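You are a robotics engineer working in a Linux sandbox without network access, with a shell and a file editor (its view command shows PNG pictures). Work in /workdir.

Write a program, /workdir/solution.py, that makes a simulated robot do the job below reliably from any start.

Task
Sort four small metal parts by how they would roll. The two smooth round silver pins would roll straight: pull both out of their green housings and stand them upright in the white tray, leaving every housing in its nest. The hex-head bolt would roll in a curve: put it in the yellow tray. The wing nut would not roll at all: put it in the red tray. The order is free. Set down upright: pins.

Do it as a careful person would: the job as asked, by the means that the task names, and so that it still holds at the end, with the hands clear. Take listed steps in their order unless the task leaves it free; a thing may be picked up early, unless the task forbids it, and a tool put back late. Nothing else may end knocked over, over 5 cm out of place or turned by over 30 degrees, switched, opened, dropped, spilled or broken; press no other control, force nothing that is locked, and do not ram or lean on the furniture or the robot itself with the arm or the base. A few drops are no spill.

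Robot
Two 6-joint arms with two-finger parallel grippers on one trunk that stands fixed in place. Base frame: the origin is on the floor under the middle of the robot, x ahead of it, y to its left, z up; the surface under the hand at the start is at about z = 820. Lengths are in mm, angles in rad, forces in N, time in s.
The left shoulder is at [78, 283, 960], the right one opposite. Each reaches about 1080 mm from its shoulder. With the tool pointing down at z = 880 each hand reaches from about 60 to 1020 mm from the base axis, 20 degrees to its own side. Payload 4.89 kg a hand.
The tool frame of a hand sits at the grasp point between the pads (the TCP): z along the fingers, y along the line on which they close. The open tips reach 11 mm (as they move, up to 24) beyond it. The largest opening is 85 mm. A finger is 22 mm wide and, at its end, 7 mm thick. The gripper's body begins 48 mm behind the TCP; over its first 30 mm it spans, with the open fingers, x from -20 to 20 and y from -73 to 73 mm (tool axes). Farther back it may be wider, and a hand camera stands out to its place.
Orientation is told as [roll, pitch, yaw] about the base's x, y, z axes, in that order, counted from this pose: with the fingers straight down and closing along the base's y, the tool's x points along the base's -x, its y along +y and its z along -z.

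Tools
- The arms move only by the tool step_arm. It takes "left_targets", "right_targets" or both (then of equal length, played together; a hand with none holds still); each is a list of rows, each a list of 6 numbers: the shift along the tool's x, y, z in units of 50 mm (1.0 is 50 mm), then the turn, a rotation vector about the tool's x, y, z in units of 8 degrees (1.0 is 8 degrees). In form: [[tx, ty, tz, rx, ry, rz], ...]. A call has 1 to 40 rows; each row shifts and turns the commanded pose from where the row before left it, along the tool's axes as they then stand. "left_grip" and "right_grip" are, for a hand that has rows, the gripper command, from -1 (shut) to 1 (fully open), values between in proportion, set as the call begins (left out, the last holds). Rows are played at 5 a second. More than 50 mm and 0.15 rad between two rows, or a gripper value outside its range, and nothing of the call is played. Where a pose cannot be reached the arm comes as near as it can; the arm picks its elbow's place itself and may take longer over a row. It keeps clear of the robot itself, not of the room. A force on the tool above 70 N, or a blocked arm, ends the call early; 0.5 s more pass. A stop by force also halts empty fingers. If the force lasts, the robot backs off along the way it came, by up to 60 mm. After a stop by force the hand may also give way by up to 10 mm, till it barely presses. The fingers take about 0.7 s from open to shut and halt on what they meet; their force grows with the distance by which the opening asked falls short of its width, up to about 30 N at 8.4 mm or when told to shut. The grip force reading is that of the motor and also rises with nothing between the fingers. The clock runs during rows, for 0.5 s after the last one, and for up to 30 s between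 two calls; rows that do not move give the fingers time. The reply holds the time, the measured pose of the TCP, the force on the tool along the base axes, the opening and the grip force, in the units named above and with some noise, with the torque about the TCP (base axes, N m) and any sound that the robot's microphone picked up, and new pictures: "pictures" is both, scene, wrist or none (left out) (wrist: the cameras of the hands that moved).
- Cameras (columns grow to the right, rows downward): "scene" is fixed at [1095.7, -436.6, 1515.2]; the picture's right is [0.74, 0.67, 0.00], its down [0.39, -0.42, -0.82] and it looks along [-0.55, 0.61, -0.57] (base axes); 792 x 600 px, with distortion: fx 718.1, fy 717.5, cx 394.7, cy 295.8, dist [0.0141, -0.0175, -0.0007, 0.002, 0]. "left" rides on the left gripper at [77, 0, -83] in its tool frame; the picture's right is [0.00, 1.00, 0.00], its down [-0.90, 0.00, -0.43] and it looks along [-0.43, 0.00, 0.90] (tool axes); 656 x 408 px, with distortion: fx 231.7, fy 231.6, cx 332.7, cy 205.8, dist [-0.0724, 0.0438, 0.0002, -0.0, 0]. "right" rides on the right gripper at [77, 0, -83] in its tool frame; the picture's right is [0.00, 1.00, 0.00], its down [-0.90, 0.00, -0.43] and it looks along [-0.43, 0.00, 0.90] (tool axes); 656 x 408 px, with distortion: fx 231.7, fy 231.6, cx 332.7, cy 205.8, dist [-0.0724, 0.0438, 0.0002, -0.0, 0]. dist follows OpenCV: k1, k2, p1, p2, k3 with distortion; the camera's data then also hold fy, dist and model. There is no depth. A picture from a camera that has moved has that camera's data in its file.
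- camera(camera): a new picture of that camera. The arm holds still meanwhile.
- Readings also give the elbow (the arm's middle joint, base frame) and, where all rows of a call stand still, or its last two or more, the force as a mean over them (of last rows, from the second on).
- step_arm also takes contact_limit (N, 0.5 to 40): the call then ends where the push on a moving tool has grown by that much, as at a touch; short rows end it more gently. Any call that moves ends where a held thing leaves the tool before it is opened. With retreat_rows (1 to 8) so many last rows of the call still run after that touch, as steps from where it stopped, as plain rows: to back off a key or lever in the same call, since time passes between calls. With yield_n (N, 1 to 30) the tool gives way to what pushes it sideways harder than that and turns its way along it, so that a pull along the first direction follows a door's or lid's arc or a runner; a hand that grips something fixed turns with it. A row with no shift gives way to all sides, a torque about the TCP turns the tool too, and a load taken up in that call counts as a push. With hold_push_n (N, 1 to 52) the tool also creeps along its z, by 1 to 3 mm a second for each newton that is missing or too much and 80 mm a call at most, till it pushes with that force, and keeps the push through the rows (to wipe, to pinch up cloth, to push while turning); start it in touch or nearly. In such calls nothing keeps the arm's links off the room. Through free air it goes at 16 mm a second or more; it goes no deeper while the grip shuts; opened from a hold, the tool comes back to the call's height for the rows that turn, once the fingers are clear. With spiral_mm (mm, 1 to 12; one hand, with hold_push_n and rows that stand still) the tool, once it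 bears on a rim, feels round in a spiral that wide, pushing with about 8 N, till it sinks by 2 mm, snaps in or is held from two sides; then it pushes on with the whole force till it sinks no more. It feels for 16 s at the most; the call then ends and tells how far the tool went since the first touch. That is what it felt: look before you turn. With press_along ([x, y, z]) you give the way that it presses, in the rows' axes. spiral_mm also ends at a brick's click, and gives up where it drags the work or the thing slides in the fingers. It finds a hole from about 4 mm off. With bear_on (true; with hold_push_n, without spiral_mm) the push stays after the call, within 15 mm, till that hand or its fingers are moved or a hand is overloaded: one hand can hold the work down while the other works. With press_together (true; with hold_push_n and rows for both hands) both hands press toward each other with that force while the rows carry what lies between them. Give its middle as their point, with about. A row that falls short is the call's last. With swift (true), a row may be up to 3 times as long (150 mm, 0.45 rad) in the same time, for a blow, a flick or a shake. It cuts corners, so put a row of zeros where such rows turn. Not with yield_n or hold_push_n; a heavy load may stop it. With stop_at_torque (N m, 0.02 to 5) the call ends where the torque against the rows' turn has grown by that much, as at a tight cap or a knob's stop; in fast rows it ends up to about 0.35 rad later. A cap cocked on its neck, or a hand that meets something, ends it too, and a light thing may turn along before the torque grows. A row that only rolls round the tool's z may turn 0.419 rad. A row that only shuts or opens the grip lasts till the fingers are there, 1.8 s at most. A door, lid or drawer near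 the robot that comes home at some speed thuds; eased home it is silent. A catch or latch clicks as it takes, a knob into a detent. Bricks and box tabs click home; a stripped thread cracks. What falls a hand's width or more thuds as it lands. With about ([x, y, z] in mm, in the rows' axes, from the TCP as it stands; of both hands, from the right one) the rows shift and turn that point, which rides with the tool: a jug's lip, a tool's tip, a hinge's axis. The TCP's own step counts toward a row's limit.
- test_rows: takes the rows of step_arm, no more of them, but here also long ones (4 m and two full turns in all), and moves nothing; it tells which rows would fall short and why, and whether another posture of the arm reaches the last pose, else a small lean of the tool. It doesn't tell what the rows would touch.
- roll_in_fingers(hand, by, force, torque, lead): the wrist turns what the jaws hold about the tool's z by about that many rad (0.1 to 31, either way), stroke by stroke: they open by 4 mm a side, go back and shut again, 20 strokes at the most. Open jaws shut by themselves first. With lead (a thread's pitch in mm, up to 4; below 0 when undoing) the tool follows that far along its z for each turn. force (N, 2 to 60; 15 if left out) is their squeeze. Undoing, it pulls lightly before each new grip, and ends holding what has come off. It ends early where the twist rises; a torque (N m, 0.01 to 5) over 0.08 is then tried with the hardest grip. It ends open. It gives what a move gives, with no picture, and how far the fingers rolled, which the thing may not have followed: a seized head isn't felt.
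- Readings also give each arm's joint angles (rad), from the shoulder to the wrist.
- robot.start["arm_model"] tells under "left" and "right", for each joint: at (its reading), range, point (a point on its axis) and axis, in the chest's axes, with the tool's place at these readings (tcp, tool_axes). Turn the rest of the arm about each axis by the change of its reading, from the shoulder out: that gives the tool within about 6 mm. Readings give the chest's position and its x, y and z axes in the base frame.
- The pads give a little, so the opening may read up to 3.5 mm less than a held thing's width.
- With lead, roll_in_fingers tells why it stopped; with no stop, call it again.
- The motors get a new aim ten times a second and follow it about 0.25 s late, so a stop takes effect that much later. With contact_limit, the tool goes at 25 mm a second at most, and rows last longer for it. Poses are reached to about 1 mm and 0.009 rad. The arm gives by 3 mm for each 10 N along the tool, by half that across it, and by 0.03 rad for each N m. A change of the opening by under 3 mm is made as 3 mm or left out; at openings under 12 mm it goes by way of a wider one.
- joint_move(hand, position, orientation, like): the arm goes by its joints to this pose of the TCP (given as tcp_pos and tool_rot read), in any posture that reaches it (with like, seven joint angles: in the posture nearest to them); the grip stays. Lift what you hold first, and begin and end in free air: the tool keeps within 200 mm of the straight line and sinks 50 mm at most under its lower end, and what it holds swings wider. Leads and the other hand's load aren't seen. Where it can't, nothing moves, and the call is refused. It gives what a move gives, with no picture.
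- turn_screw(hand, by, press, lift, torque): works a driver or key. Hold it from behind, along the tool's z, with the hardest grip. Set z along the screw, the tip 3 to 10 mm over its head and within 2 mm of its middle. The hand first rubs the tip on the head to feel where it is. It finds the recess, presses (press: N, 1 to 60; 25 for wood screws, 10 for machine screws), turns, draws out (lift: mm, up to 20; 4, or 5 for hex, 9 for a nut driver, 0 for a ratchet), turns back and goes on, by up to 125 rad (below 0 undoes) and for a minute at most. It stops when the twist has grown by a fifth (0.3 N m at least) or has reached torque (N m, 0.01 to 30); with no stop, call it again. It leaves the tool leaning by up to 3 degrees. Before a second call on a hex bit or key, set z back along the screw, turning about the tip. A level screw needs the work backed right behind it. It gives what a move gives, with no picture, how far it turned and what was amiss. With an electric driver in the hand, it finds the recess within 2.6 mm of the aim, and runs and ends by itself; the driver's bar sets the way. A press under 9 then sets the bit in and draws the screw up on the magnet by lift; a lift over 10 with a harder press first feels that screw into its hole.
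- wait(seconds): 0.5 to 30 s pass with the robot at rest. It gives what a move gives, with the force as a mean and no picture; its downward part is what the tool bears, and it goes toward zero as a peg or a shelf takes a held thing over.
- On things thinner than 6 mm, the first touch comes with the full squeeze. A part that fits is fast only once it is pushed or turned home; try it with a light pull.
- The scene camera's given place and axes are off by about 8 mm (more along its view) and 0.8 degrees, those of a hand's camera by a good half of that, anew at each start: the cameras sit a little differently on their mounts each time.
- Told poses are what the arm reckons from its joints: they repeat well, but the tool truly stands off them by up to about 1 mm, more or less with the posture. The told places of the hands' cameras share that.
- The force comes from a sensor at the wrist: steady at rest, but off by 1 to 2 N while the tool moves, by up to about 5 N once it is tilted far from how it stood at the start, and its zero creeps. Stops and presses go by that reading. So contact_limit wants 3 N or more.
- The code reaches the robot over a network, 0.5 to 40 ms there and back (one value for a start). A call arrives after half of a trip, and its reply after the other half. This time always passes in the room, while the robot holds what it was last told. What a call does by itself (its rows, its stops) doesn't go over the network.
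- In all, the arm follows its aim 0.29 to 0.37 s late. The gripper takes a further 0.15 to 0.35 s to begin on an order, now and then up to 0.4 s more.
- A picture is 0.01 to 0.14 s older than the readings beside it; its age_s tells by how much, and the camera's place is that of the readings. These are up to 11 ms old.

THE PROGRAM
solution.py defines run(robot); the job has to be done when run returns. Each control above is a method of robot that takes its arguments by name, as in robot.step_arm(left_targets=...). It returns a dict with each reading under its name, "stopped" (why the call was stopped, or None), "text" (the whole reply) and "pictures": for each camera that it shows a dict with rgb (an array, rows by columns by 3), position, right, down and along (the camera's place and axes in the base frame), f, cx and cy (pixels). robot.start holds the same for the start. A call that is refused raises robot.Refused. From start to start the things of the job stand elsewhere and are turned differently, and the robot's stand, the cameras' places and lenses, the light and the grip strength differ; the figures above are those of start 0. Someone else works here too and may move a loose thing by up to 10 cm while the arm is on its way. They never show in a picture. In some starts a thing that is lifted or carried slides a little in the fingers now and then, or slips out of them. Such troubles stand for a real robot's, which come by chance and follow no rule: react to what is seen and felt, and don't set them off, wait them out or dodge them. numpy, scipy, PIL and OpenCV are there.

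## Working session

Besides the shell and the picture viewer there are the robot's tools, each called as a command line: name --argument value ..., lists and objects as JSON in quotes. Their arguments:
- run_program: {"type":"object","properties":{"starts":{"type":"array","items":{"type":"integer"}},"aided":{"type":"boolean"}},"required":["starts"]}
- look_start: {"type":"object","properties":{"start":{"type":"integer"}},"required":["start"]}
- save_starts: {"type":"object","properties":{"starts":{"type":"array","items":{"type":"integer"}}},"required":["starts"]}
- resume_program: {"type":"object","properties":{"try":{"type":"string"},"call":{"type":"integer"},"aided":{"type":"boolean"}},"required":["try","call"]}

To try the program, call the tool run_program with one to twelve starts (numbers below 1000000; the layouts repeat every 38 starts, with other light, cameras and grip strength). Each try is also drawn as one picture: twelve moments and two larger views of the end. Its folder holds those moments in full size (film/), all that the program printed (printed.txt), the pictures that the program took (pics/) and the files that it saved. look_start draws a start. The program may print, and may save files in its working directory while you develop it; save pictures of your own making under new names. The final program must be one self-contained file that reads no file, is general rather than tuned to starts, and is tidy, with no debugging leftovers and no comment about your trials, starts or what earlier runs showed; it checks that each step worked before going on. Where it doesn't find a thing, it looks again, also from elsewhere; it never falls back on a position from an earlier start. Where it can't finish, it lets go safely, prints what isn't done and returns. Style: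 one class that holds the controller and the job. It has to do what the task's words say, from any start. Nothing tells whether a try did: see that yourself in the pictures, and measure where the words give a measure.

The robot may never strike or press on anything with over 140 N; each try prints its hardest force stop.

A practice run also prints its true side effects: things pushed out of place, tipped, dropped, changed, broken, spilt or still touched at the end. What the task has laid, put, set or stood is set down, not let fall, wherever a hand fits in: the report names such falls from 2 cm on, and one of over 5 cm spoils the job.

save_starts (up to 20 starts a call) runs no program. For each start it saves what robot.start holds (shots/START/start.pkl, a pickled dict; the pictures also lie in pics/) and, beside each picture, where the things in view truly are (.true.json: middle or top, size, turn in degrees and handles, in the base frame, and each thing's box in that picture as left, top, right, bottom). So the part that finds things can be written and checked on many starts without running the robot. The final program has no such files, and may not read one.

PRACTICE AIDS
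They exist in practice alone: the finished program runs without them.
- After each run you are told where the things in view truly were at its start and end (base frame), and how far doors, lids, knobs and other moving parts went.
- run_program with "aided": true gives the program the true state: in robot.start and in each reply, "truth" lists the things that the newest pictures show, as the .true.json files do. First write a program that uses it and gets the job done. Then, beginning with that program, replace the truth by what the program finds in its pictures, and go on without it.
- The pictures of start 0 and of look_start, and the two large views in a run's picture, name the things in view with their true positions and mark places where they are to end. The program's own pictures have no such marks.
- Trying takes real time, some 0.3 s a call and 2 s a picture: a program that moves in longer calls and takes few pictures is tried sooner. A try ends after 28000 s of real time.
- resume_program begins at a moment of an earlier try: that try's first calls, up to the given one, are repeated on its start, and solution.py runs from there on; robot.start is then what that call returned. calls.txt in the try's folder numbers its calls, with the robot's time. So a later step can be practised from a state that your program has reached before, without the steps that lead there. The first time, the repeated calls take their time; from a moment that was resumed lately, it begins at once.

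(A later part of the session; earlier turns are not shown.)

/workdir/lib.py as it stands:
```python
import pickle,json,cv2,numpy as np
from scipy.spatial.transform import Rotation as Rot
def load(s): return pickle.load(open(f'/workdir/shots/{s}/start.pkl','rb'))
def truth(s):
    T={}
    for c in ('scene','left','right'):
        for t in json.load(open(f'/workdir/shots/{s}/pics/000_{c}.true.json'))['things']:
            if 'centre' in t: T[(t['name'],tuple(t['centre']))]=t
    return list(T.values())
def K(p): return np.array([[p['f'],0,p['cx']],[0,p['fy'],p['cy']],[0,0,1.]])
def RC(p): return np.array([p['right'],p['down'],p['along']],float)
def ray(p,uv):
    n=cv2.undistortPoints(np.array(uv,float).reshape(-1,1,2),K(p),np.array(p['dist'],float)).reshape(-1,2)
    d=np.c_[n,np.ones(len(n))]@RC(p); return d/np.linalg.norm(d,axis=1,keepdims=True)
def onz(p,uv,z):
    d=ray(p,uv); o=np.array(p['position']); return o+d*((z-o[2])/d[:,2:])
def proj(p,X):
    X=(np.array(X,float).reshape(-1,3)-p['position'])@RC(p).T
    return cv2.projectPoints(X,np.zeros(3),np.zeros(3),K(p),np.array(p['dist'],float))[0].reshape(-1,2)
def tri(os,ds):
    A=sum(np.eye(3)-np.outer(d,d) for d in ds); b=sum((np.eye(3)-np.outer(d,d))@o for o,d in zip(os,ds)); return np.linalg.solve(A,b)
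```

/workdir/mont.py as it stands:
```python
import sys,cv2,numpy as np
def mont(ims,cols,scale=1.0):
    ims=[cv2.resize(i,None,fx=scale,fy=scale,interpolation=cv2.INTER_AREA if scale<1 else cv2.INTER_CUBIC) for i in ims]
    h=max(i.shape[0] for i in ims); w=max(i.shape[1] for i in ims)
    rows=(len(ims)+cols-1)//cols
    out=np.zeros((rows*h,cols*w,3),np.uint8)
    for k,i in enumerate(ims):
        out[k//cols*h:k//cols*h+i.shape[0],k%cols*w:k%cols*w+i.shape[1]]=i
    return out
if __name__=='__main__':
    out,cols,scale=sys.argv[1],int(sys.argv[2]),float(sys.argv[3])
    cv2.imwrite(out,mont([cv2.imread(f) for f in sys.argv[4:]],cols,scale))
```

```bash
cd /workdir; for s in 2 4 6 8 16 18; do echo == $s; grep -E "truth \{|touch|^set|^grip" runs/004_start$s/printed.txt | head -20 | sed -E "s/'size': \[[^]]*\], //g; s/'foot_top_z'//g; s/'name': //g; s/'centre': //g; s/stopped in row.*/STOP/; s/\.0//g; s/ +/ /g; s/'//g" | cut -c1-120 | awk '{printf "%s;", $0} END {print ""}' | sed -E 's/err \[[^]]*\] \[[^]]*\]//g; s/F \[[^]]*\]//g; s/truth//g; s/, : \[[^]]*\]//g' ; done
cat > ds.py <<'E'
from lib import *
import glob
def logs(pat):
    for f in sorted(glob.glob(f'/workdir/runs/{pat}/log.pkl')):
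        L=pickle.load(open(f,'rb'))
        for l in L: l['pic']['rgb']=cv2.imdecode(l['pic']['rgb'],1); l['run']=f.split('/')[-2]
        yield L
E
python3 - <<'E'
from ds import *
from mont import mont
ims=[]
for L in logs('004_*'):
    for l in L:
        if l['tag'] in('bolt0','bolt1','wing nut0','wing nut1','boltheld','wing nutheld'):
            r={'0':(130,290),'1':(130,290),'d':(170,330)}[l['tag'][-1]]
            ims.append(l['pic']['rgb'][r[0]:r[1],250:410,::-1])
cv2.imwrite('v/m1.png',mont(ims,6,2))
E
```

```text
== 2
  {bolt, [424, -40, 829], yaw: 80, tilt: 0};  {bolt, [424, -40, 829], yaw: 80, tilt: 0};touch  t15 [423.8, -40.2, 842.1]  gap 40.6 0 STOP;grip t17 [423.9, -40.4, 845.1]  gap 9.8 23.8 ;  {bolt, [425, -39, 883], yaw: 79, tilt: 0};  {bolt, [592, 194, 943], yaw: -1, tilt: 4} {hold tray, [590, 195, 837], yaw: -90, tilt: 0  gap 9.8 23.7 STOP;grip t26 [590.7, 195, 849.3]  gap 35.1 0.1 ;  {bolt, [592, 194, 833], yaw: -2, tilt: 0};  {wing nut, [375, -45, 830], yaw: -118, tilt: 0};  {wing nut, [375, -45, 830], yaw: -118, tilt: 0};touch  t34 [374.7, -44.6, 842]  gap 40.6 0.3 STOP;grip t37 [374.6, -44.7, 844.8]  gap 12.5 23.8 ;  {wing nut, [375, -45, 883], yaw: -118, tilt: 0};  {wing nut, [590, -87, 944], yaw: -180, tilt: 0} {reject tray, [590, -85, 837], yaw: -90, tilt: 0, :;set  t44 [589.8, -85.4, 849.9]  gap 12.5 22.9 STOP;grip t45 [589.8, -85.4, 849.9]  gap 34.7 0 ;  {wing nut, [590, -86, 834], yaw: 180, tilt: 0};grip t61 [862.4, 174.9, 936.7]  gap 25 23.6 ;set  t69 [610.9, 51.4, 873.7]  gap 25 23.6 STOP;
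== 4
  {bolt, [422, 217, 829], yaw: 77, tilt: 0};  {bolt, [422, 217, 829], yaw: 77, tilt: 0};touch  t14 [422.7, 217.5, 842.7]  gap 40.1 0 STOP;grip t17 [422.7, 217.5, 845.8]  gap 9.6 38.5 ;  {bolt, [422, 216, 882], yaw: 76, tilt: 0};  {bolt, [589, 144, 943], yaw: -1, tilt: 0} {hold tray, [590, 145, 837], yaw: -90, tilt: 0  gap 9.6 39 STOP;grip t26 [590.3, 144.8, 849.5]  gap 35.3 0.1 ;  {bolt, [589, 144, 833], yaw: -1, tilt: 0};  {wing nut, [406, -18, 830], yaw: 120, tilt: 0};  {wing nut, [406, -18, 830], yaw: 120, tilt: 0};touch  t34 [405.5, -18.5, 842.6]  gap 40.1 0.3 STOP;grip t36 [405.2, -18.4, 845.7]  gap 12.5 39.2 ;  {wing nut, [406, -18, 884], yaw: 120, tilt: 0};  {wing nut, [590, -135, 945], yaw: -180, tilt: 0} {reject tray, [590, -135, 837], yaw: -90, tilt: 0,;set  t44 [589.8, -134.2, 850]  gap 12.5 38.5 STOP;grip t46 [589.8, -134.1, 848.7]  gap 34.8 0 ;  {wing nut, [590, -134, 834], yaw: -180, tilt: 0};grip t63 [862.5, 124.6, 936]  gap 24.7 38.5 ;set  t71 [611, 0.3, 874.6]  gap 24.7 39.1 STOP;
== 6
  {bolt, [370, 57, 829], yaw: 88, tilt: 0};  {bolt, [370, 57, 829], yaw: 88, tilt: 0};touch  t14 [370.8, 57.4, 842]  gap 40.9 0.1 STOP;grip t16 [370.7, 57.4, 844.9]  gap 9.7 30.8 ;  {bolt, [370, 57, 884], yaw: 87, tilt: 1};  {bolt, [607, 167, 944], yaw: -1, tilt: 1} {hold tray, [608, 167, 839], yaw: -90, tilt: 1  gap 9.7 31.4 STOP;grip t25 [607.5, 166.8, 849.7]  gap 35.1 0.1 ;  {bolt, [608, 166, 834], yaw: -1, tilt: 1};  {wing nut, [430, -103, 830], yaw: 19, tilt: 0};  {wing nut, [430, -103, 830], yaw: 19, tilt: 0};touch  t33 [429.7, -103.3, 842.1]  gap 40.5 0.1 STOP;grip t36 [429.6, -103.3, 845.1]  gap 12.3 30.5 ;  {wing nut, [431, -103, 884], yaw: 19, tilt: 0};  {wing nut, [590, -135, 944], yaw: 0, tilt: 0} {reject tray, [590, -135, 837], yaw: -90, tilt: 0, : ;set  t41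 [590.1, -134.5, 848.9]  gap 12.3 30.8 STOP;grip t42 [590.1, -134.5, 848.8]  gap 34.8 0.1 ;  {wing nut, [590, -135, 834], yaw: 0, tilt: 0};grip t58 [862, 124.6, 937.3]  gap 24.9 30.9 ;set  t66 [610.6, 0.9, 874.4]  gap 24.9 31.3 STOP;
== 8
  {bolt, [405, 173, 829], yaw: 9, tilt: 0};  {bolt, [405, 173, 829], yaw: 9, tilt: 0};touch  t13 [405.9, 172.6, 842.5]  gap 40.3 0.1 STOP;grip t16 [405.3, 172.6, 845.2]  gap 9.6 29.3 ;  {bolt, [404, 173, 884], yaw: 8, tilt: 0};  {bolt, [589, 145, 943], yaw: -1, tilt: 0} {hold tray, [590, 145, 837], yaw: -90, tilt: 0  gap 9.6 29.5 STOP;grip t23 [589.8, 144.8, 849.5]  gap 35.1 0 ;  {bolt, [589, 145, 833], yaw: -1, tilt: 0};  {wing nut, [404, -52, 830], yaw: 130, tilt: 0};  {wing nut, [404, -52, 830], yaw: 130, tilt: 0};touch  t31 [404, -51.8, 842.6]  gap 40.3 0.1 STOP;grip t33 [403.8, -51.6, 845.4]  gap 12.5 29.7 ;  {wing nut, [404, -52, 884], yaw: 130, tilt: 0};  {wing nut, [617, -136, 944], yaw: -179, tilt: 0} {reject tray, [617, -136, 837], yaw: -89, tilt: 0,;set  t39 [617.3, -136.5, 849.4]  gap 12.5 29.1 STOP;grip t41 [617.3, -136.5, 849.5]  gap 34.8 0 ;  {wing nut, [618, -136, 834], yaw: -179, tilt: 0};grip t57 [861.5, 126, 937.5]  gap 24.9 29.5 ;set  t65 [610.2, 1.5, 874.4]  gap 24.9 29.8 STOP;
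== 16
  {bolt, [357, 82, 829], yaw: 171, tilt: 0};  {bolt, [303, 64, 829], yaw: 175, tilt: 0};touch  t14 [303.2, 64.5, 843]  gap 40 0 STOP;grip t16 [303.3, 64.4, 846.2]  gap 9.6 24.1 ;  {bolt, [293, 65, 882], yaw: 174, tilt: 0};  {bolt, [515, 168, 942], yaw: 164, tilt: 0} {hold tray, [523, 165, 839], yaw: -105, tilt: 1  gap 9.6 24.4 STOP;grip t24 [522.9, 164.9, 851.3]  gap 35.2 0.1 ;  {bolt, [514, 168, 834], yaw: 164, tilt: 1};  {wing nut, [305, -77, 830], yaw: -63, tilt: 0};  {wing nut, [305, -77, 830], yaw: -63, tilt: 0};touch  t33 [305, -77.6, 842.9]  gap 40.3 0 STOP;grip t35 [305, -77.5, 846.2]  gap 12.5 23.9 ;  {wing nut, [305, -76, 883], yaw: -63, tilt: 1};  {wing nut, [590, -135, 943], yaw: 0, tilt: 1} {reject tray, [590, -135, 837], yaw: -90, tilt: 0, : ;set  t42 [589.3, -135, 850.5]  gap 12.5 23.9 STOP;grip t44 [589.2, -135, 850.5]  gap 34.9 0 ;  {wing nut, [589, -135, 834], yaw: 0, tilt: 0};grip t60 [862.9, 124.7, 937.1]  gap 25 23.8 ;set  t68 [611.1, 1.2, 873.9]  gap 25 24.3 STOP;
== 18
  {bolt, [495, 174, 829], yaw: 110, tilt: 0};  {bolt, [439, 167, 829], yaw: 123, tilt: 0};touch  t15 [440, 167.4, 843.9]  gap 30.8 0.2 STOP;grip t18 [439.7, 167.3, 845.3]  gap 9.7 41.2 ;  {bolt, [439, 167, 882], yaw: 122, tilt: 0};  {bolt, [640, 196, 942], yaw: 179, tilt: 3} {hold tray, [640, 195, 837], yaw: -90, tilt: 0  gap 9.7 40.6 STOP;grip t26 [640.2, 195.2, 849.7]  gap 35.1 0 ;  {bolt, [640, 196, 833], yaw: 179, tilt: 0};  {wing nut, [444, -69, 830], yaw: 4, tilt: 0};  {wing nut, [444, -69, 830], yaw: 4, tilt: 0};touch  t34 [443.4, -69.2, 842.9]  gap 40 0.1 STOP;grip t37 [443.5, -69.1, 845.7]  gap 12.5 40.8 ;  {wing nut, [445, -69, 883], yaw: 4, tilt: 1};  {wing nut, [641, -84, 943], yaw: 0, tilt: 1} {reject tray, [640, -85, 837], yaw: -90, tilt: 0  gap 12.5 41.2 STOP;grip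 t44 [639.6, -84.7, 848.8]  gap 35.6 0.1 ;  {wing nut, [640, -84, 834], yaw: 0, tilt: 0};grip t61 [912, 175.1, 937]  gap 24.8 40.8 ;set  t69 [661.2, 51.1, 877.3]  gap 24.8 40.7 STOP;
```

View /workdir/v/m1.png

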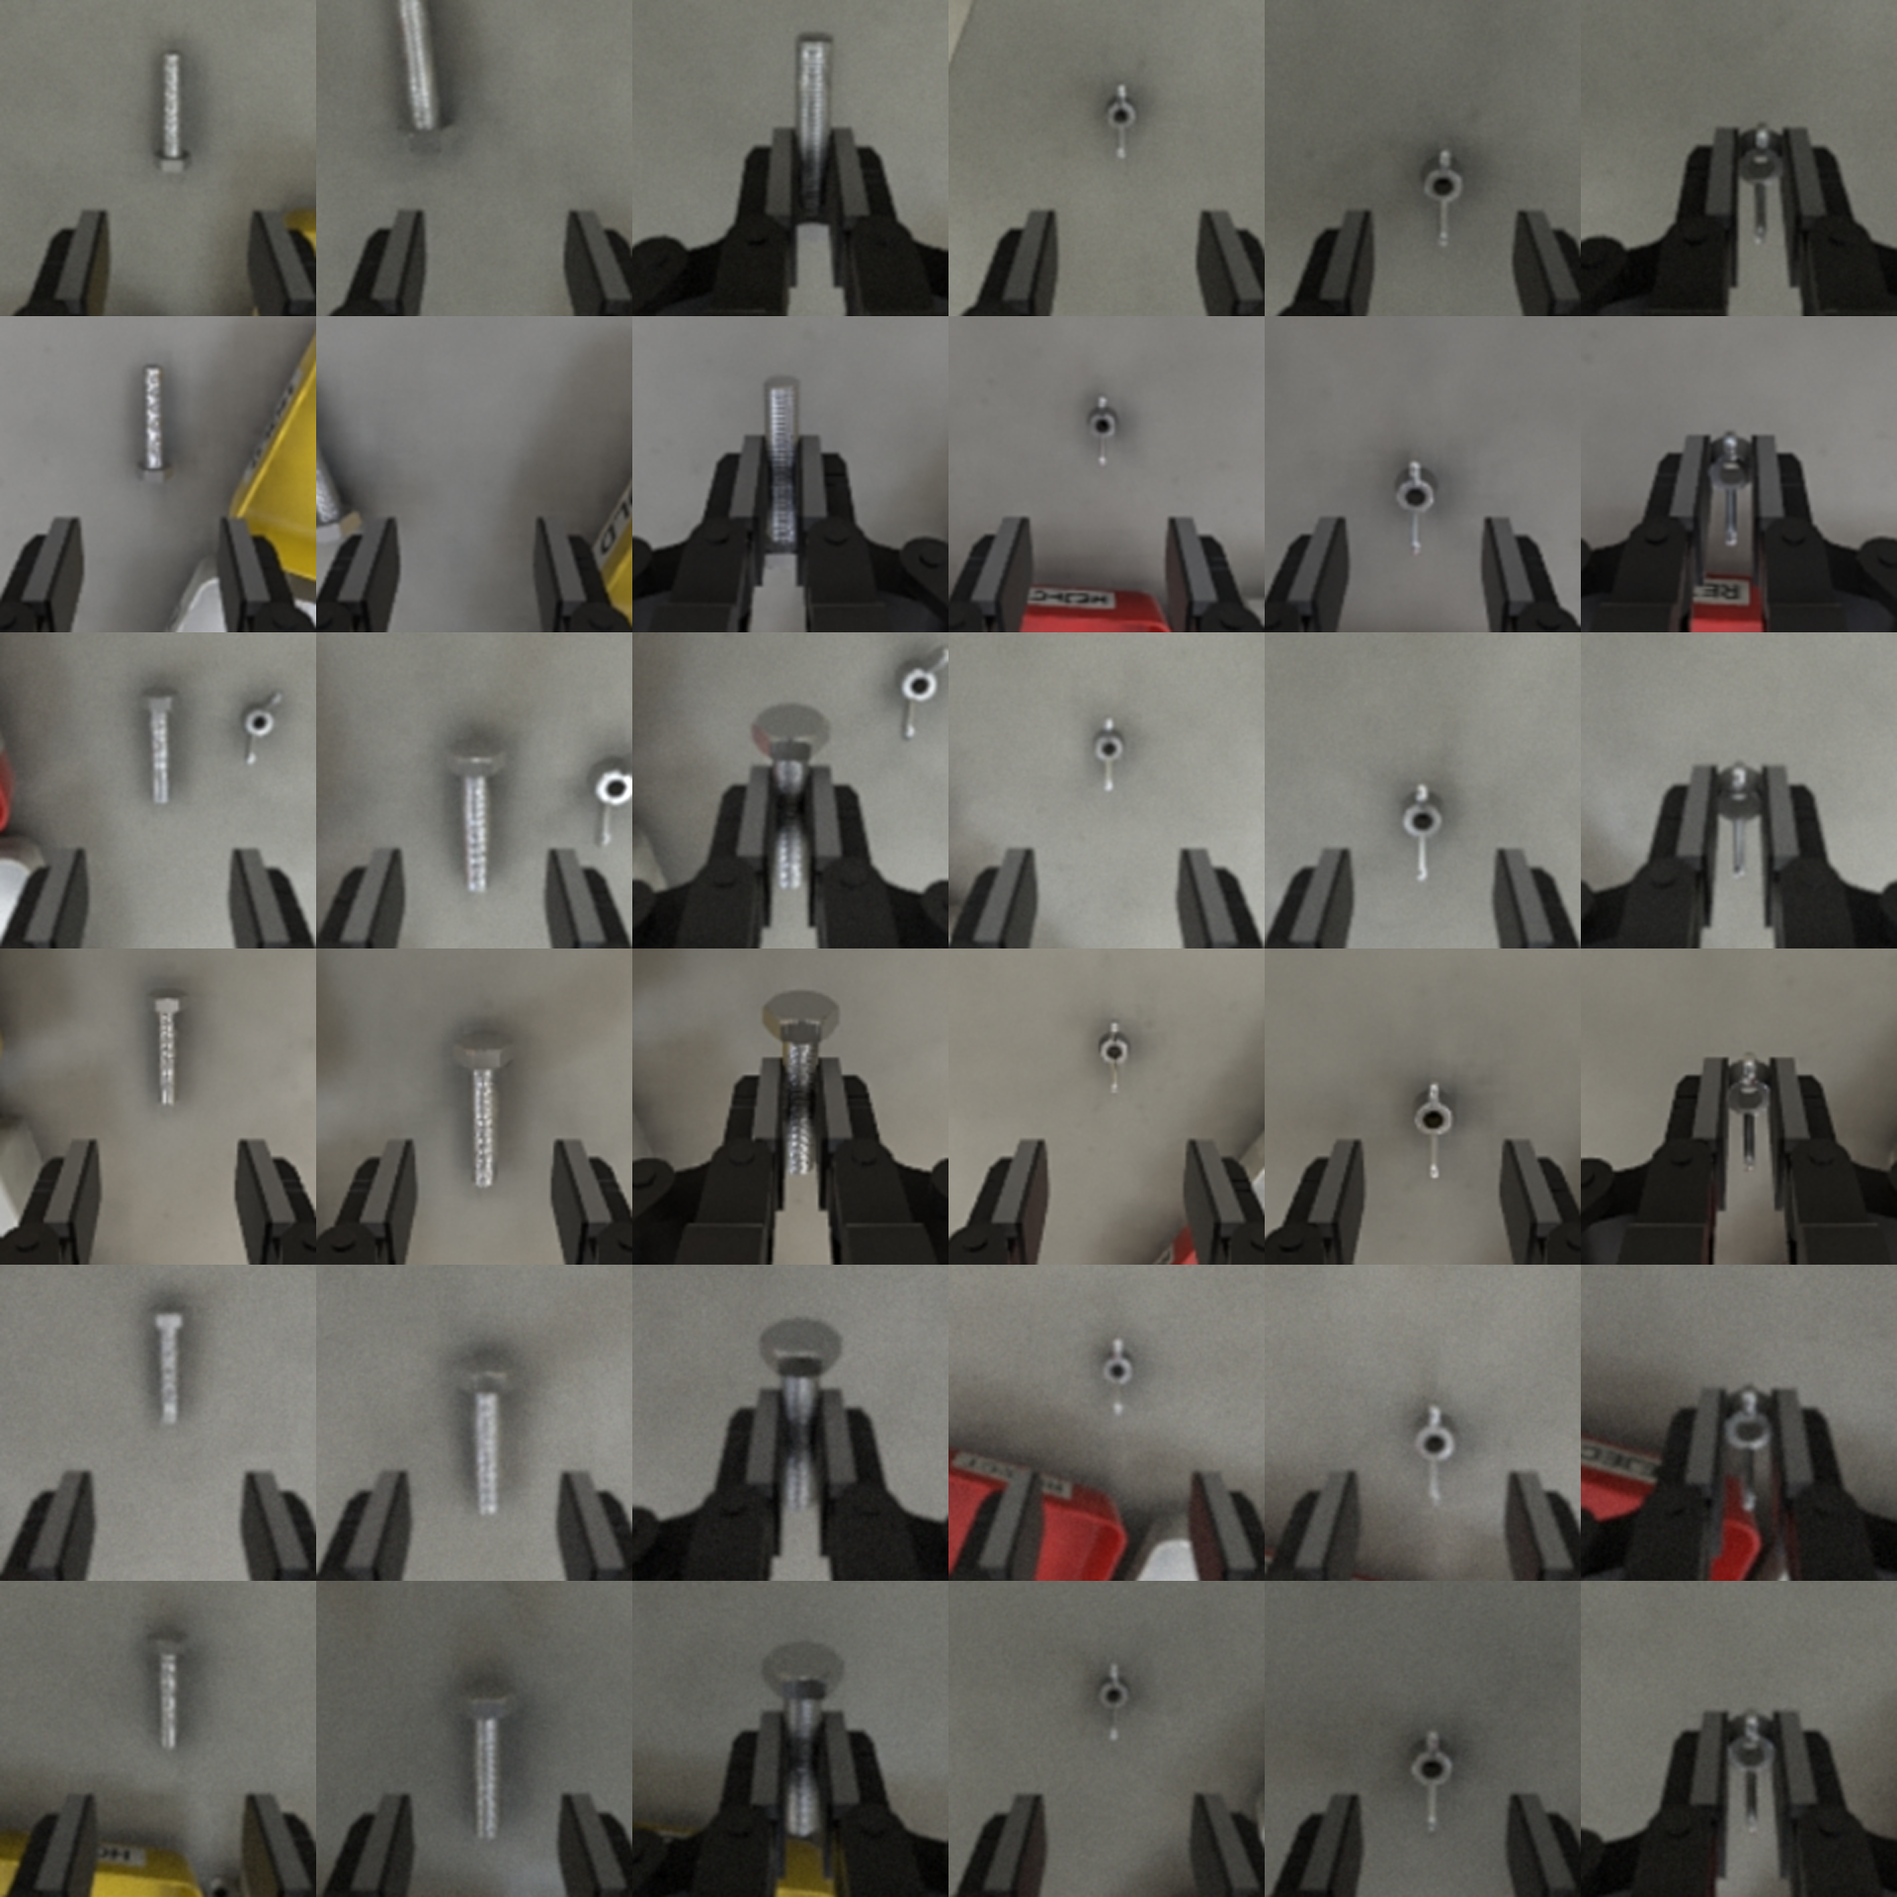

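```bash
cd /workdir; python3 - <<'E'
from ds import *
from mont import mont
R0=np.diag([-1.,1,-1])
ims=[]
for L in list(logs('004_*'))[:4]:
    for l in L:
        if l['tag'] in('surveyA','surveyB'):
            im=l['pic']['rgb'][220:340,200:460,::-1]
            ims.append(im)
            R=Rot.from_euler('xyz',l['rot']).as_matrix()@R0
            print(l['run'],l['gap'],R.T@(l['pic']['position']-l['tcp']),np.round(RC(l['pic'])@R,4).tolist())
cv2.imwrite('v/m1.png',mont(ims,2,3.5))
print(proj(l['pic'],np.array(l['tcp'])+np.array([[11,42.5,11],[11,49.5,11],[-11,42.5,11],[-11,42.5,-26],[11,42.5,-26]])@R.T))
E
```

```text
004_start16 85.1 [ 76.46543289  -0.08618624 -83.70687035] [[0.0005, 1.0, 0.0006], [-0.9037, 0.0008, -0.4281], [-0.4281, -0.0004, 0.9037]]
004_start16 85.1 [ 76.499847   -0.1529999 -83.6      ] [[-0.0003, 1.0, -0.0004], [-0.9032, -0.0004, -0.4291], [-0.4291, 0.0002, 0.9032]]
004_start18 85.3 [ 7.69330917e+01  1.27083659e-02 -8.34541745e+01] [[0.0002, 1.0, -0.0008], [-0.903, -0.0001, -0.4297], [-0.4297, 0.0009, 0.903]]
004_start18 85.3 [ 7.68680931e+01  4.65997023e-02 -8.38464316e+01] [[-0.0002, 1.0, -0.0007], [-0.9022, -0.0005, -0.4311], [-0.4311, 0.0006, 0.9022]]
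004_start2 85.0 [ 7.67002616e+01 -5.66995273e-02 -8.33002800e+01] [[-0.0001, 1.0, 0.0007], [-0.903, 0.0003, -0.4297], [-0.4297, -0.0007, 0.903]]
004_start2 85.0 [ 7.67508024e+01  5.30000980e-02 -8.34701236e+01] [[-0.0017, 1.0, 0.0002], [-0.9028, -0.0014, -0.43], [-0.43, -0.001, 0.9028]]
004_start4 85.2 [ 7.68322461e+01 -3.20920473e-02 -8.39540644e+01] [[-0.0008, 1.0, 0.0007], [-0.9026, -0.0004, -0.4305], [-0.4305, -0.001, 0.9026]]
004_start4 85.2 [ 76.56784709   0.         -83.8470321 ] [[-0.0018, 1.0, -0.0001], [-0.902, -0.0016, -0.4316], [-0.4316, -0.0007, 0.902]]
[[419.20016081 242.9410742 ]
 [432.98408551 242.86246481]
 [412.24133654 276.62628024]
 [440.0636921  341.53415119]
 [453.24739429 302.55672789]]
```

View /workdir/v/m1.png

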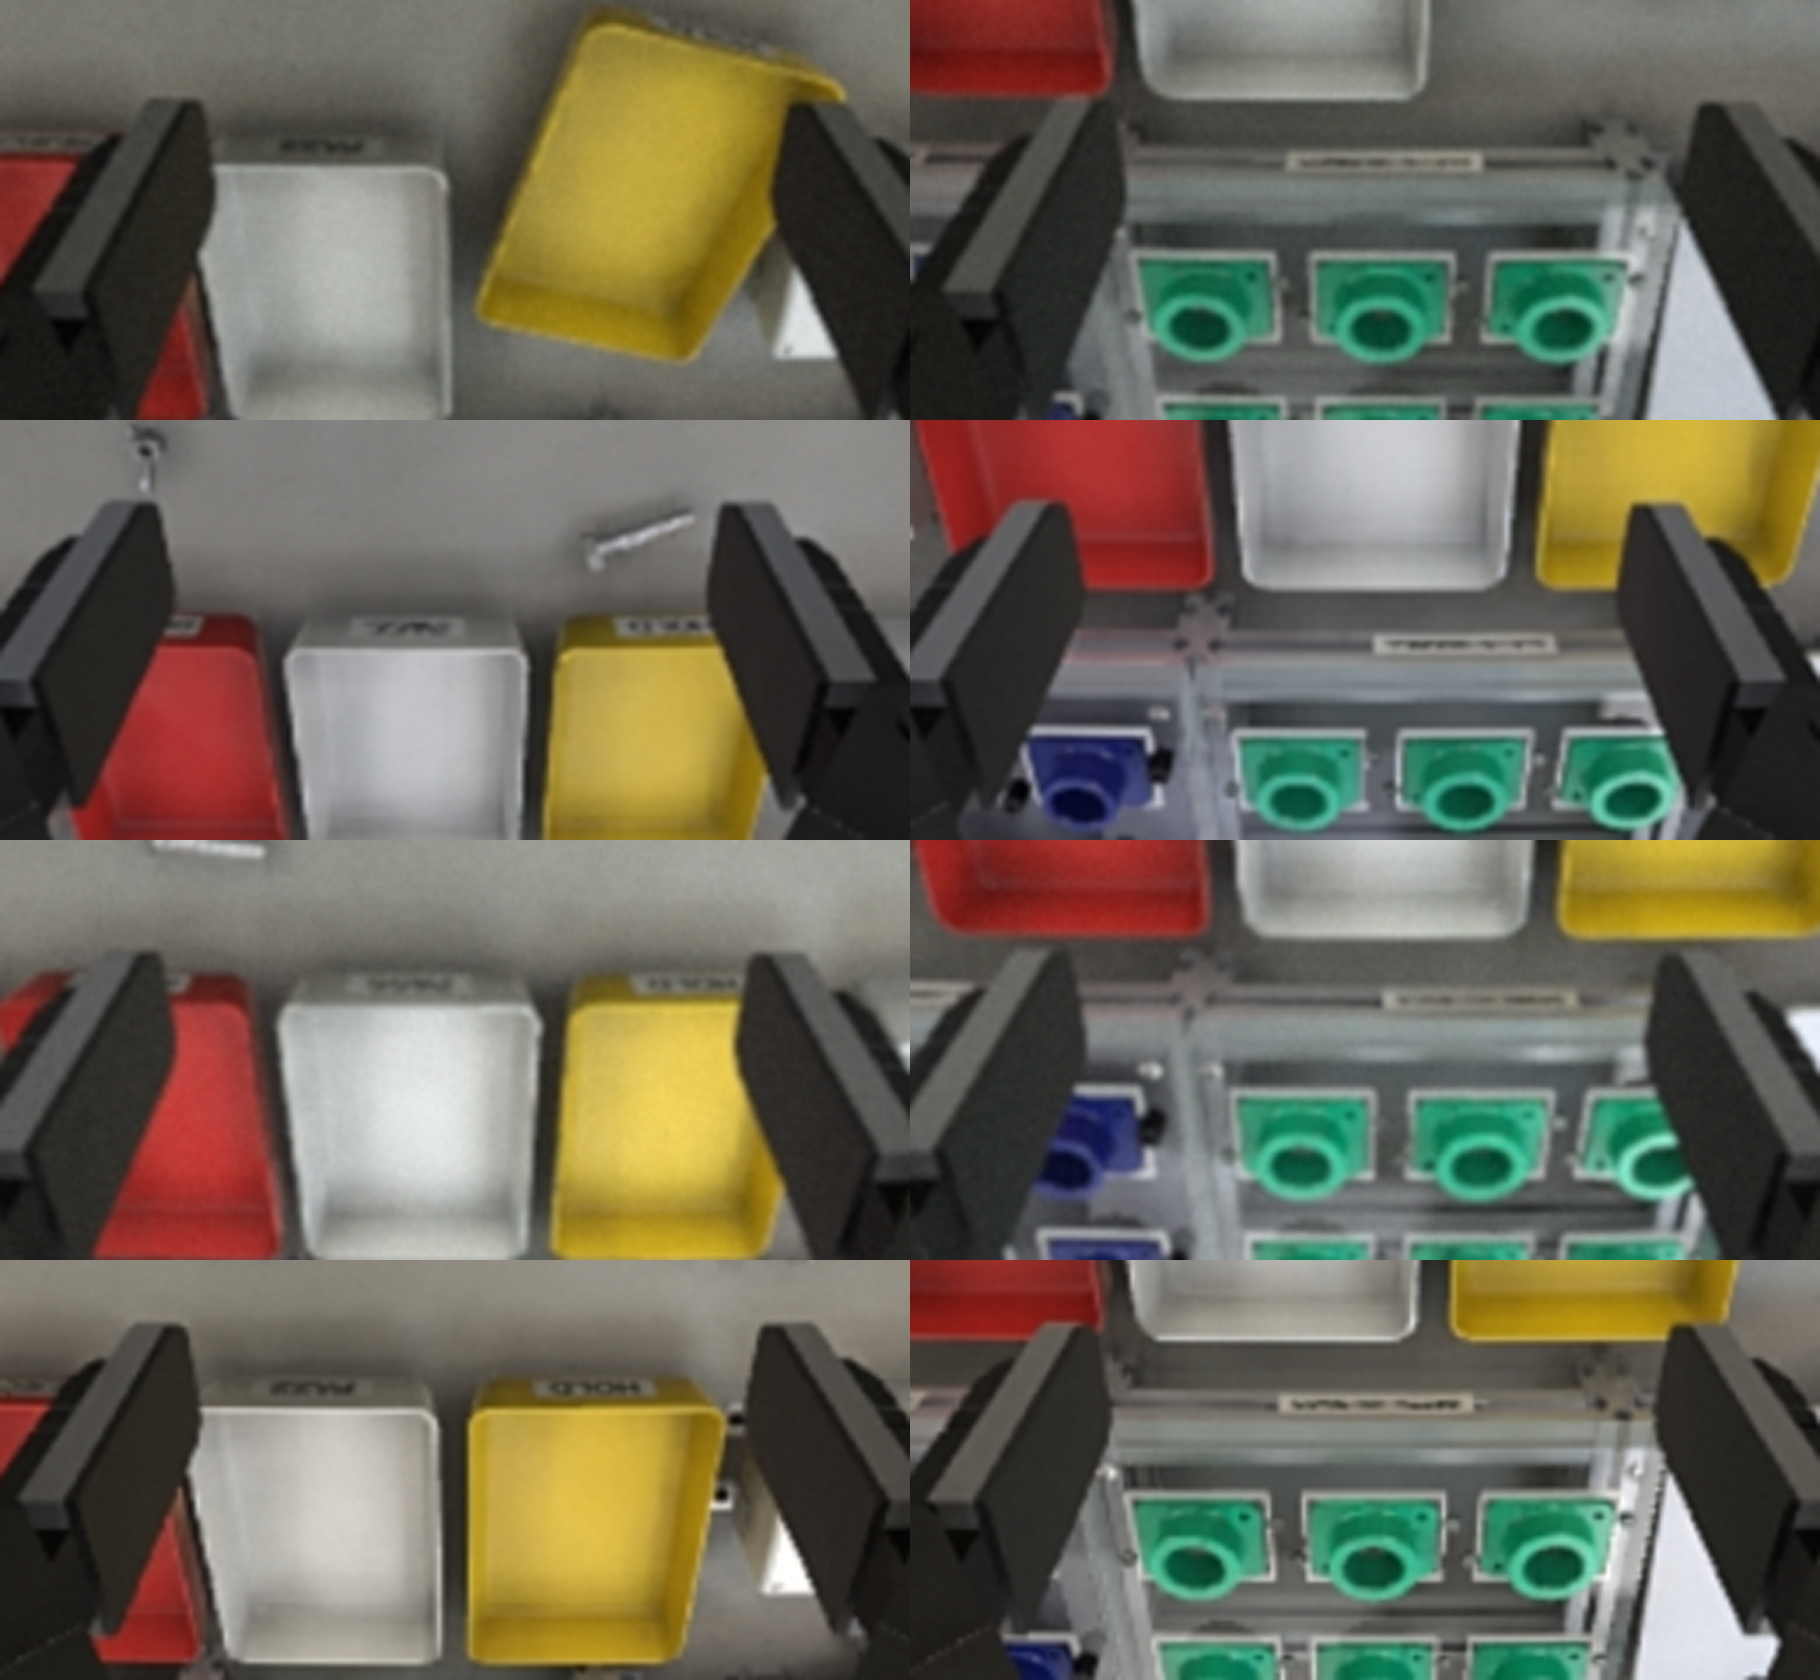

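```bash
cd /workdir; cat > he.py <<'E'
from ds import *
from scipy.optimize import least_squares
from scipy.ndimage import map_coordinates, gaussian_filter
np.set_printoptions(precision=2,suppress=True,linewidth=200)
R0=np.diag([-1.,1,-1])
def norm(p,uv): return cv2.undistortPoints(np.array(uv,float).reshape(-1,1,2),K(p),np.array(p['dist'],float)).reshape(-1,2)
def corr(p,x):
    R=RC(p); R2=Rot.from_rotvec(x[3:]).as_matrix().T@R
    return dict(p,position=p['position']+x[:3]@R,right=R2[0],down=R2[1],along=R2[2])
def sift_he(L):
    sift=cv2.SIFT_create(contrastThreshold=0.02); F=[]
    L=[l for l in L if l['cam']=='left']
    for l in L:
        g=cv2.cvtColor(l['pic']['rgb'],cv2.COLOR_RGB2GRAY); m=np.full(g.shape,255,np.uint8); m[290:]=0; m[190:,230:440]=0
        k,d=sift.detectAndCompute(g,m); F.append((np.c_[norm(l['pic'],np.array([a.pt for a in k])-0.25),np.ones(len(k))],d) if len(k)>5 else None)
    M=[]
    for i in range(len(L)):
        for j in range(i):
            if F[i] is None or F[j] is None or np.linalg.norm(L[i]['pic']['position']-L[j]['pic']['position'])<30: continue
            ms=[a for a,b in cv2.BFMatcher().knnMatch(F[i][1],F[j][1],k=2) if a.distance<0.7*b.distance]
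            if len(ms)>6: M.append((i,j,F[i][0][[m.queryIdx for m in ms]],F[j][0][[m.trainIdx for m in ms]]))
    def res(x):
        P=[corr(l['pic'],x) for l in L]; out=[]
        for i,j,a,b in M:
            t=P[j]['position']-P[i]['position']; t=t/np.linalg.norm(t); A=a@RC(P[i]); B=b@RC(P[j])
            na=np.cross(t,A)@RC(P[j]).T; nb=np.cross(t,B)@RC(P[i]).T
            out.append(232*np.sum(np.cross(t,A)*B,1)/np.sqrt((na[:,:2]**2).sum(1)+(nb[:,:2]**2).sum(1)))
        return np.concatenate(out)
    x=np.zeros(6)
    for f in (4,1.5,0.6): x=least_squares(res,x,loss='cauchy',f_scale=f,x_scale=[1,1,1,.003,.003,.003]).x
    r=res(x); return x,(np.abs(r)<1.5).sum(),np.median(np.abs(r))
if __name__=='__main__':
    H={}
    for L in logs('004_*'):
        x,n,m=sift_he(L); print(L[0]['run'],x[:3],np.degrees(x[3:]),n,m); H[L[0]['run']]=x
    pickle.dump(H,open('he.pkl','wb'))
E
python3 he.py
cat > fing.py <<'E'
from he import *
H=pickle.load(open('he.pkl','rb'))
def edges(gap,reach,hw=11,th=7):
    # (point, outward point) pairs in the tool frame
    P=[];Q=[]
    for s in (-1,1):
        y=s*gap/2
        for t in np.linspace(.2,.8,6): P.append([hw,y+s*th*t,reach]);Q.append([0,0,1])
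        for t in np.linspace(-.8,.8,10): P.append([hw*t,y,reach]);Q.append([0,-s,0])
        for t in np.linspace(3,22,10): P.append([-hw,y,reach-t]);Q.append([0,-s,0])
    return np.array(P),np.array(Q,float)
for L in logs('004_*'):
    x=H[L[0]['run']]
    for l in L:
        if l['tag'] in ('surveyA','bolt1','wing nut1','wing nut0'):
            p=corr(l['pic'],x); R=Rot.from_euler('xyz',l['rot']).as_matrix()@R0
            g=gaussian_filter(l['pic']['rgb'].max(2).astype(float),0.6)
            P,Q=edges(l['gap'],11 if l['gap']>80 else 22)
            a=proj(p,P@R.T+l['tcp']); n=proj(p,(P+Q)@R.T+l['tcp'])-a
            t=np.arange(-4,4,0.05); S=a[:,None]+n[:,None]*t[None,:,None]
            v=map_coordinates(g,[S[...,1],S[...,0]],order=3); d=t[np.argmax(np.gradient(v,axis=1),axis=1)]
            print(l['run'],l['tag'],l['gap'],np.array([np.median(d[i:j]) for i,j in ((0,6),(6,16),(16,26),(26,32),(32,42),(42,52))]))
E
python3 fing.py
```

```text
004_start16 [-5.32  1.93 -4.54] [ 0.77  0.08 -0.31] 1816 24.372921934666213
004_start18 [ -1.79   7.35 -74.6 ] [-0.2   0.15 -0.08] 1914 31.455672290022058
004_start2 [ 1.52 -1.77  0.18] [ 0.16  0.12 -0.21] 1883 11.610605610614519
004_start4 [-0.91  4.54 -6.13] [-0.06  0.09 -0.  ] 1839 63.81827189583984
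004_start6 [ -1.13   1.67 -10.97] [-0.52 -0.36 -0.15] 1498 33.10245498073497
004_start8 [ 45.62 -59.78 626.72] [ 0.5   0.23 -0.08] 1616 21.65272190720172
004_start16 surveyA 85.1 [-0.3  -1.85 -0.9  -1.4  -0.58  0.52]
004_start16 bolt1 40.0 [-4.   -1.1  -0.75 -4.   -0.15  0.3 ]
004_start16 wing nut0 40.3 [-2.28 -1.03 -0.7  -4.   -0.05  0.4 ]
004_start16 wing nut1 40.3 [ 1.35 -1.4  -1.05 -4.    0.27  0.77]
004_start18 surveyA 85.3 [ 0.25  0.52  0.75 -0.8  -0.8   1.45]
004_start18 bolt1 40.5 [-1.25 -0.95 -2.05 -1.73 -1.2  -2.5 ]
004_start18 wing nut0 40.0 [ 1.62 -0.43 -1.48  2.75 -1.1  -1.75]
004_start18 wing nut1 40.0 [ 0.1  -0.63  0.82  0.72 -3.65 -1.8 ]
004_start2 surveyA 85.0 [-2.5   0.65  0.25 -2.7   0.27 -0.1 ]
004_start2 bolt1 40.6 [-3.03  0.3   0.1  -3.15  0.15  0.07]
004_start2 wing nut0 40.6 [-3.68  0.7   0.67 -3.63 -0.1  -0.28]
004_start2 wing nut1 40.6 [-2.45  0.42  0.2  -2.43  0.17 -0.05]
004_start4 surveyA 85.2 [-4.   -0.8   0.12 -4.   -1.05 -0.38]
004_start4 bolt1 40.1 [-4.   -0.4  -0.2  -4.   -0.05  0.05]
004_start4 wing nut0 40.1 [-4.    0.17  0.37 -4.   -0.83 -0.55]
004_start4 wing nut1 40.1 [-4.   -0.28  0.02 -4.   -0.45 -0.23]
004_start6 surveyA 85.1 [-0.9  -1.28 -2.35  1.55 -2.08 -2.2 ]
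004_start6 bolt1 40.5 [ 3.57 -4.   -2.55 -1.63 -1.88 -0.33]
004_start6 wing nut0 40.5 [-3.7  -3.05 -1.8   0.8  -2.23 -0.68]
004_start6 wing nut1 40.5 [ 0.25 -3.78 -2.25 -0.43 -1.85 -0.28]
004_start8 surveyA 85.3 [-2.7  -1.9  -0.45  3.95  1.07  3.8 ]
004_start8 bolt1 40.3 [-4.    1.52 -4.    0.82  0.22  0.8 ]
004_start8 wing nut0 40.3 [ 2.52 -1.03 -2.33 -4.    1.9   2.15]
004_start8 wing nut1 40.3 [ 1.57  0.87  0.15  3.95 -0.23 -2.3 ]
```

```bash
cd /workdir; cat > vis.py <<'E'
from types import SimpleNamespace
import cv2
import numpy as np
from scipy.spatial.transform import Rotation

TOOL_DOWN = np.diag([-1.0, 1.0, -1.0])
TIP=[10.0,9.5,11.0]

def tool_axes(angles):
    return Rotation.from_euler("xyz", angles).as_matrix() @ TOOL_DOWN

def tip_reach(gap):
    return 11.0 + np.sqrt(55.0 ** 2 - (gap / 2 - 7.0) ** 2) - 42.0

def make_view(picture, tcp, axes, gap, mount):
    frame = np.array([picture["right"], picture["down"], picture["along"]], float)
    view = SimpleNamespace(
        rgb=np.asarray(picture["rgb"], np.float32),
        eye=np.asarray(picture["position"], float) + mount[:3] @ frame,
        frame=Rotation.from_euler("z", mount[3]).as_matrix() @ frame,
        focal=np.array([picture["f"], picture["fy"]]),
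        centre=np.array([picture["cx"], picture["cy"]]),
        dist=np.asarray(picture["dist"], float), tcp=tcp, axes=axes, gap=gap)
    view.clear = np.ones(view.rgb.shape[:2], np.float32)
    reach = tip_reach(gap)
    for side in (-1, 1):
        inner = gap / 2 - 1.5
        for half, ys, zs in ((13, (inner, inner + 19), (reach - 45, reach + 1.5)),
                             (21, (inner, 76), (-60, reach - 36)), (38, (0, 76), (-70, -50))):
            box = np.array([[x, side * y, z] for x in (-half, half) for y in ys for z in zs])
            hull = cv2.convexHull(project(view, tcp + box @ axes.T).astype(np.int32))
            cv2.fillConvexPoly(view.clear, hull, 0.0)
    return view

def project(view, points):
    local = (np.asarray(points, float) - view.eye) @ view.frame.T
    flat = local[..., :2] / np.maximum(local[..., 2:], 1.0)
    x, y = flat[..., 0], flat[..., 1]
    k1, k2, p1, p2, k3 = view.dist
    r2 = np.minimum(x * x + y * y, 4.0)
    bent = flat * (1 + r2 * (k1 + r2 * (k2 + r2 * k3)))[..., None]
    bent[..., 0] += 2 * p1 * x * y + p2 * (r2 + 2 * x * x)
    bent[..., 1] += 2 * p2 * x * y + p1 * (r2 + 2 * y * y)
    return np.clip(bent * view.focal + view.centre, -5000, 5000)

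def sample(image, pixels):
    return cv2.remap(image, pixels.astype(np.float32), None, cv2.INTER_LINEAR)

def search(score, start, span, step, rounds=4):
    best, span, step = (np.array(v, float) for v in (start, span, step))
    for _ in range(rounds):
        axes = [np.arange(-round(a / b), round(a / b) + 1) * b for a, b in zip(span, step)]
        trials = best + np.stack(np.meshgrid(*axes), -1).reshape(-1, len(best))
        values = np.concatenate([score(trials[i:i + 4000]) for i in range(0, len(trials), 4000)])
        best, span, step = trials[values.argmax()], np.minimum(span, step), step / 2
    return best, float(values.max())

def fit_mount(view):
    half, reach, y = TIP[0], TIP[1], view.gap / 2
    edges = [([half, y + t, reach], [0, 0, 1]) for t in np.linspace(1, 6, 10)]
    edges += [([t, y, TIP[2]], [0, -1, 0]) for t in np.linspace(-8, 8, 10)]
    edges += [([-11, y, reach - t], [0, -1, 0]) for t in np.linspace(3, 22, 10)]
    points, normals = (np.array(v, float) for v in zip(*edges))
    points, normals = (np.vstack([v, v * [1, -1, 1]]) @ view.axes.T for v in (points, normals))
    local = (view.tcp + points - view.eye) @ view.frame.T
    out = project(view, view.tcp + points + normals) - project(view, view.tcp + points)
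    out *= 1.2 / np.linalg.norm(out, axis=1, keepdims=True)
    light = cv2.GaussianBlur(view.rgb.max(2), (0, 0), 0.8)
    def score(mounts):
        turn = Rotation.from_euler("z", mounts[:, 3:]).as_matrix()
        moved = (local - mounts[:, None, :3]) @ turn.transpose(0, 2, 1)
        pixels = project(view, view.eye + moved @ view.frame)
        return np.tanh((sample(light, pixels + out) - sample(light, pixels - out)) / 80).mean(1)
    mount, _ = search(score, [0, 0, 0, 0], [12, 12, 12, 0], [0.8, 0.8, 3, 1], 1)
    return search(score, mount, [0.8, 0.8, 3, 0.02], [0.4, 0.4, 1, 0.01], 5)

def greenness(rgb):
    return (rgb[..., 1] - rgb[..., 0]) / (rgb[..., 1] + rgb[..., 0] + 20)

def ring(radius,n=48):
    a=np.linspace(0,2*np.pi,n,endpoint=False)
    return np.c_[np.cos(a),np.sin(a),0*a]*radius

def fit_disc(view, xy, z=935):
    g=cv2.GaussianBlur(view.rgb[...,1]-view.rgb[...,0],(0,0),0.7)
    def score(t):
        c=t[:,None,:]
        a=project(view,c+ring(11.7)); b=project(view,c+ring(13.3))
        return np.tanh((sample(g,b)-sample(g,a))/60).mean(1)
    return search(score,[*xy,z],[8,8,0],[1,1,1],5)
E
cat > t1.py <<'E'
from ds import *
import vis,time
from vis import *
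from mont import mont
np.set_printoptions(precision=2,suppress=True,linewidth=200)
def V(l,m): return make_view(l['pic'],np.array(l['tcp']),tool_axes(l['rot']),l['gap'],m)
if __name__=='__main__':
  ims=[]
  for L in logs('004_*'):
    for l in L:
        if l['tag'] in('surveyA','surveyB','final'):
            m,sc=fit_mount(V(l,np.zeros(4))); print(l['run'],m[:3],np.degrees(m[3]).round(2),round(sc,2))
            if l['tag']=='surveyA': M=m
    s=int(L[0]['run'].split('start')[1]); pins=sorted(t['centre'] for t in truth(s) if 'alum' in t['name'])
    for l in L:
        if l['tag'][:3]=='pin' and l['tag'][4:] in('_40','_0'):
            p=np.array(pins[int(l['tag'][3])]); v=V(l,M); c,sc=fit_disc(v,p[:2]); e=c-p; d=np.radians(25)
            print('    ',l['tag'],'along %.2f across %.2f'%(e[0]*np.cos(d)+e[1]*np.sin(d),-e[0]*np.sin(d)+e[1]*np.cos(d)),round(sc,2),end='')
        if s==2 and l['tag'] in ('surveyA','boltheld','pin0_0','wing nut1'):
            v=V(l,M); ims.append((v.rgb[...,::-1]*np.array([1,1,0])+v.rgb[...,::-1]*[0,0,1]*v.clear[...,None]+[0,0,150]*(1-v.clear[...,None])).astype(np.uint8))
    print()
  cv2.imwrite('v/m1.png',mont(ims,2,1))
E
time python3 t1.py
```

```text
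004_start16 [-4.28 -0.97 -1.31] 0.14 0.47
004_start16 [-4.25 -1.03 -1.19] 0.25 0.43
004_start16 [-4.33 -1.1  -0.94] 0.25 0.44
     pin0_40 along 0.72 across 0.22 0.69     pin0_0 along 0.84 across 0.02 0.66     pin1_40 along 0.30 across 0.20 0.68     pin1_0 along 1.00 across 0.08 0.67
004_start18 [ 4.    1.08 -7.12] 0.04 0.57
004_start18 [ 4.03  0.63 -6.75] 0.0 0.57
004_start18 [ 3.6   0.5  -7.12] 0.07 0.58
     pin0_40 along 0.05 across 0.11 0.76     pin0_0 along 0.15 across -0.28 0.69     pin1_40 along 0.03 across -0.08 0.75     pin1_0 along 0.04 across -0.50 0.7
004_start2 [ 1.55 -2.25 -0.69] 0.25 0.55
004_start2 [ 1.6  -0.4  -0.75] 0.36 0.44
004_start2 [ 1.58 -0.45 -0.75] 0.25 0.42
     pin0_40 along 1.08 across 1.43 0.8     pin0_0 along 0.97 across 1.34 0.75     pin1_40 along 1.00 across 1.26 0.78     pin1_0 along 1.05 across 1.37 0.72
004_start4 [-0.88  3.8  -3.81] -0.11 0.52
004_start4 [-0.73  3.08 -4.12] -0.21 0.49
004_start4 [-0.38  3.52 -4.12] -0.14 0.48
     pin0_40 along 1.51 across 0.13 0.74     pin0_0 along 1.10 across -0.17 0.72     pin1_40 along 1.11 across 0.17 0.78     pin1_0 along 0.98 across 0.03 0.7
004_start6 [-1.27  0.25  4.62] 0.14 0.41
004_start6 [-1.92  1.28  4.25] 1.07 0.4
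004_start6 [-1.85  1.25  3.62] 1.25 0.44
     pin0_40 along 1.52 across 0.60 0.72     pin0_0 along 0.96 across 0.59 0.72     pin1_40 along 1.14 across 0.37 0.72     pin1_0 along 1.30 across 0.57 0.68
004_start8 [-1.25 -1.3   3.69] -0.07 0.44
004_start8 [-0.85 -1.33  3.88] -0.29 0.37
004_start8 [-0.83 -0.88  3.31] -0.36 0.37
     pin0_40 along 0.49 across -0.43 0.68     pin0_0 along 0.85 across -0.54 0.68     pin1_40 along 0.35 across -0.58 0.65     pin1_0 along 0.66 across -0.65 0.62
real	0m4.603s
user	0m4.191s
sys	0m0.595s
```

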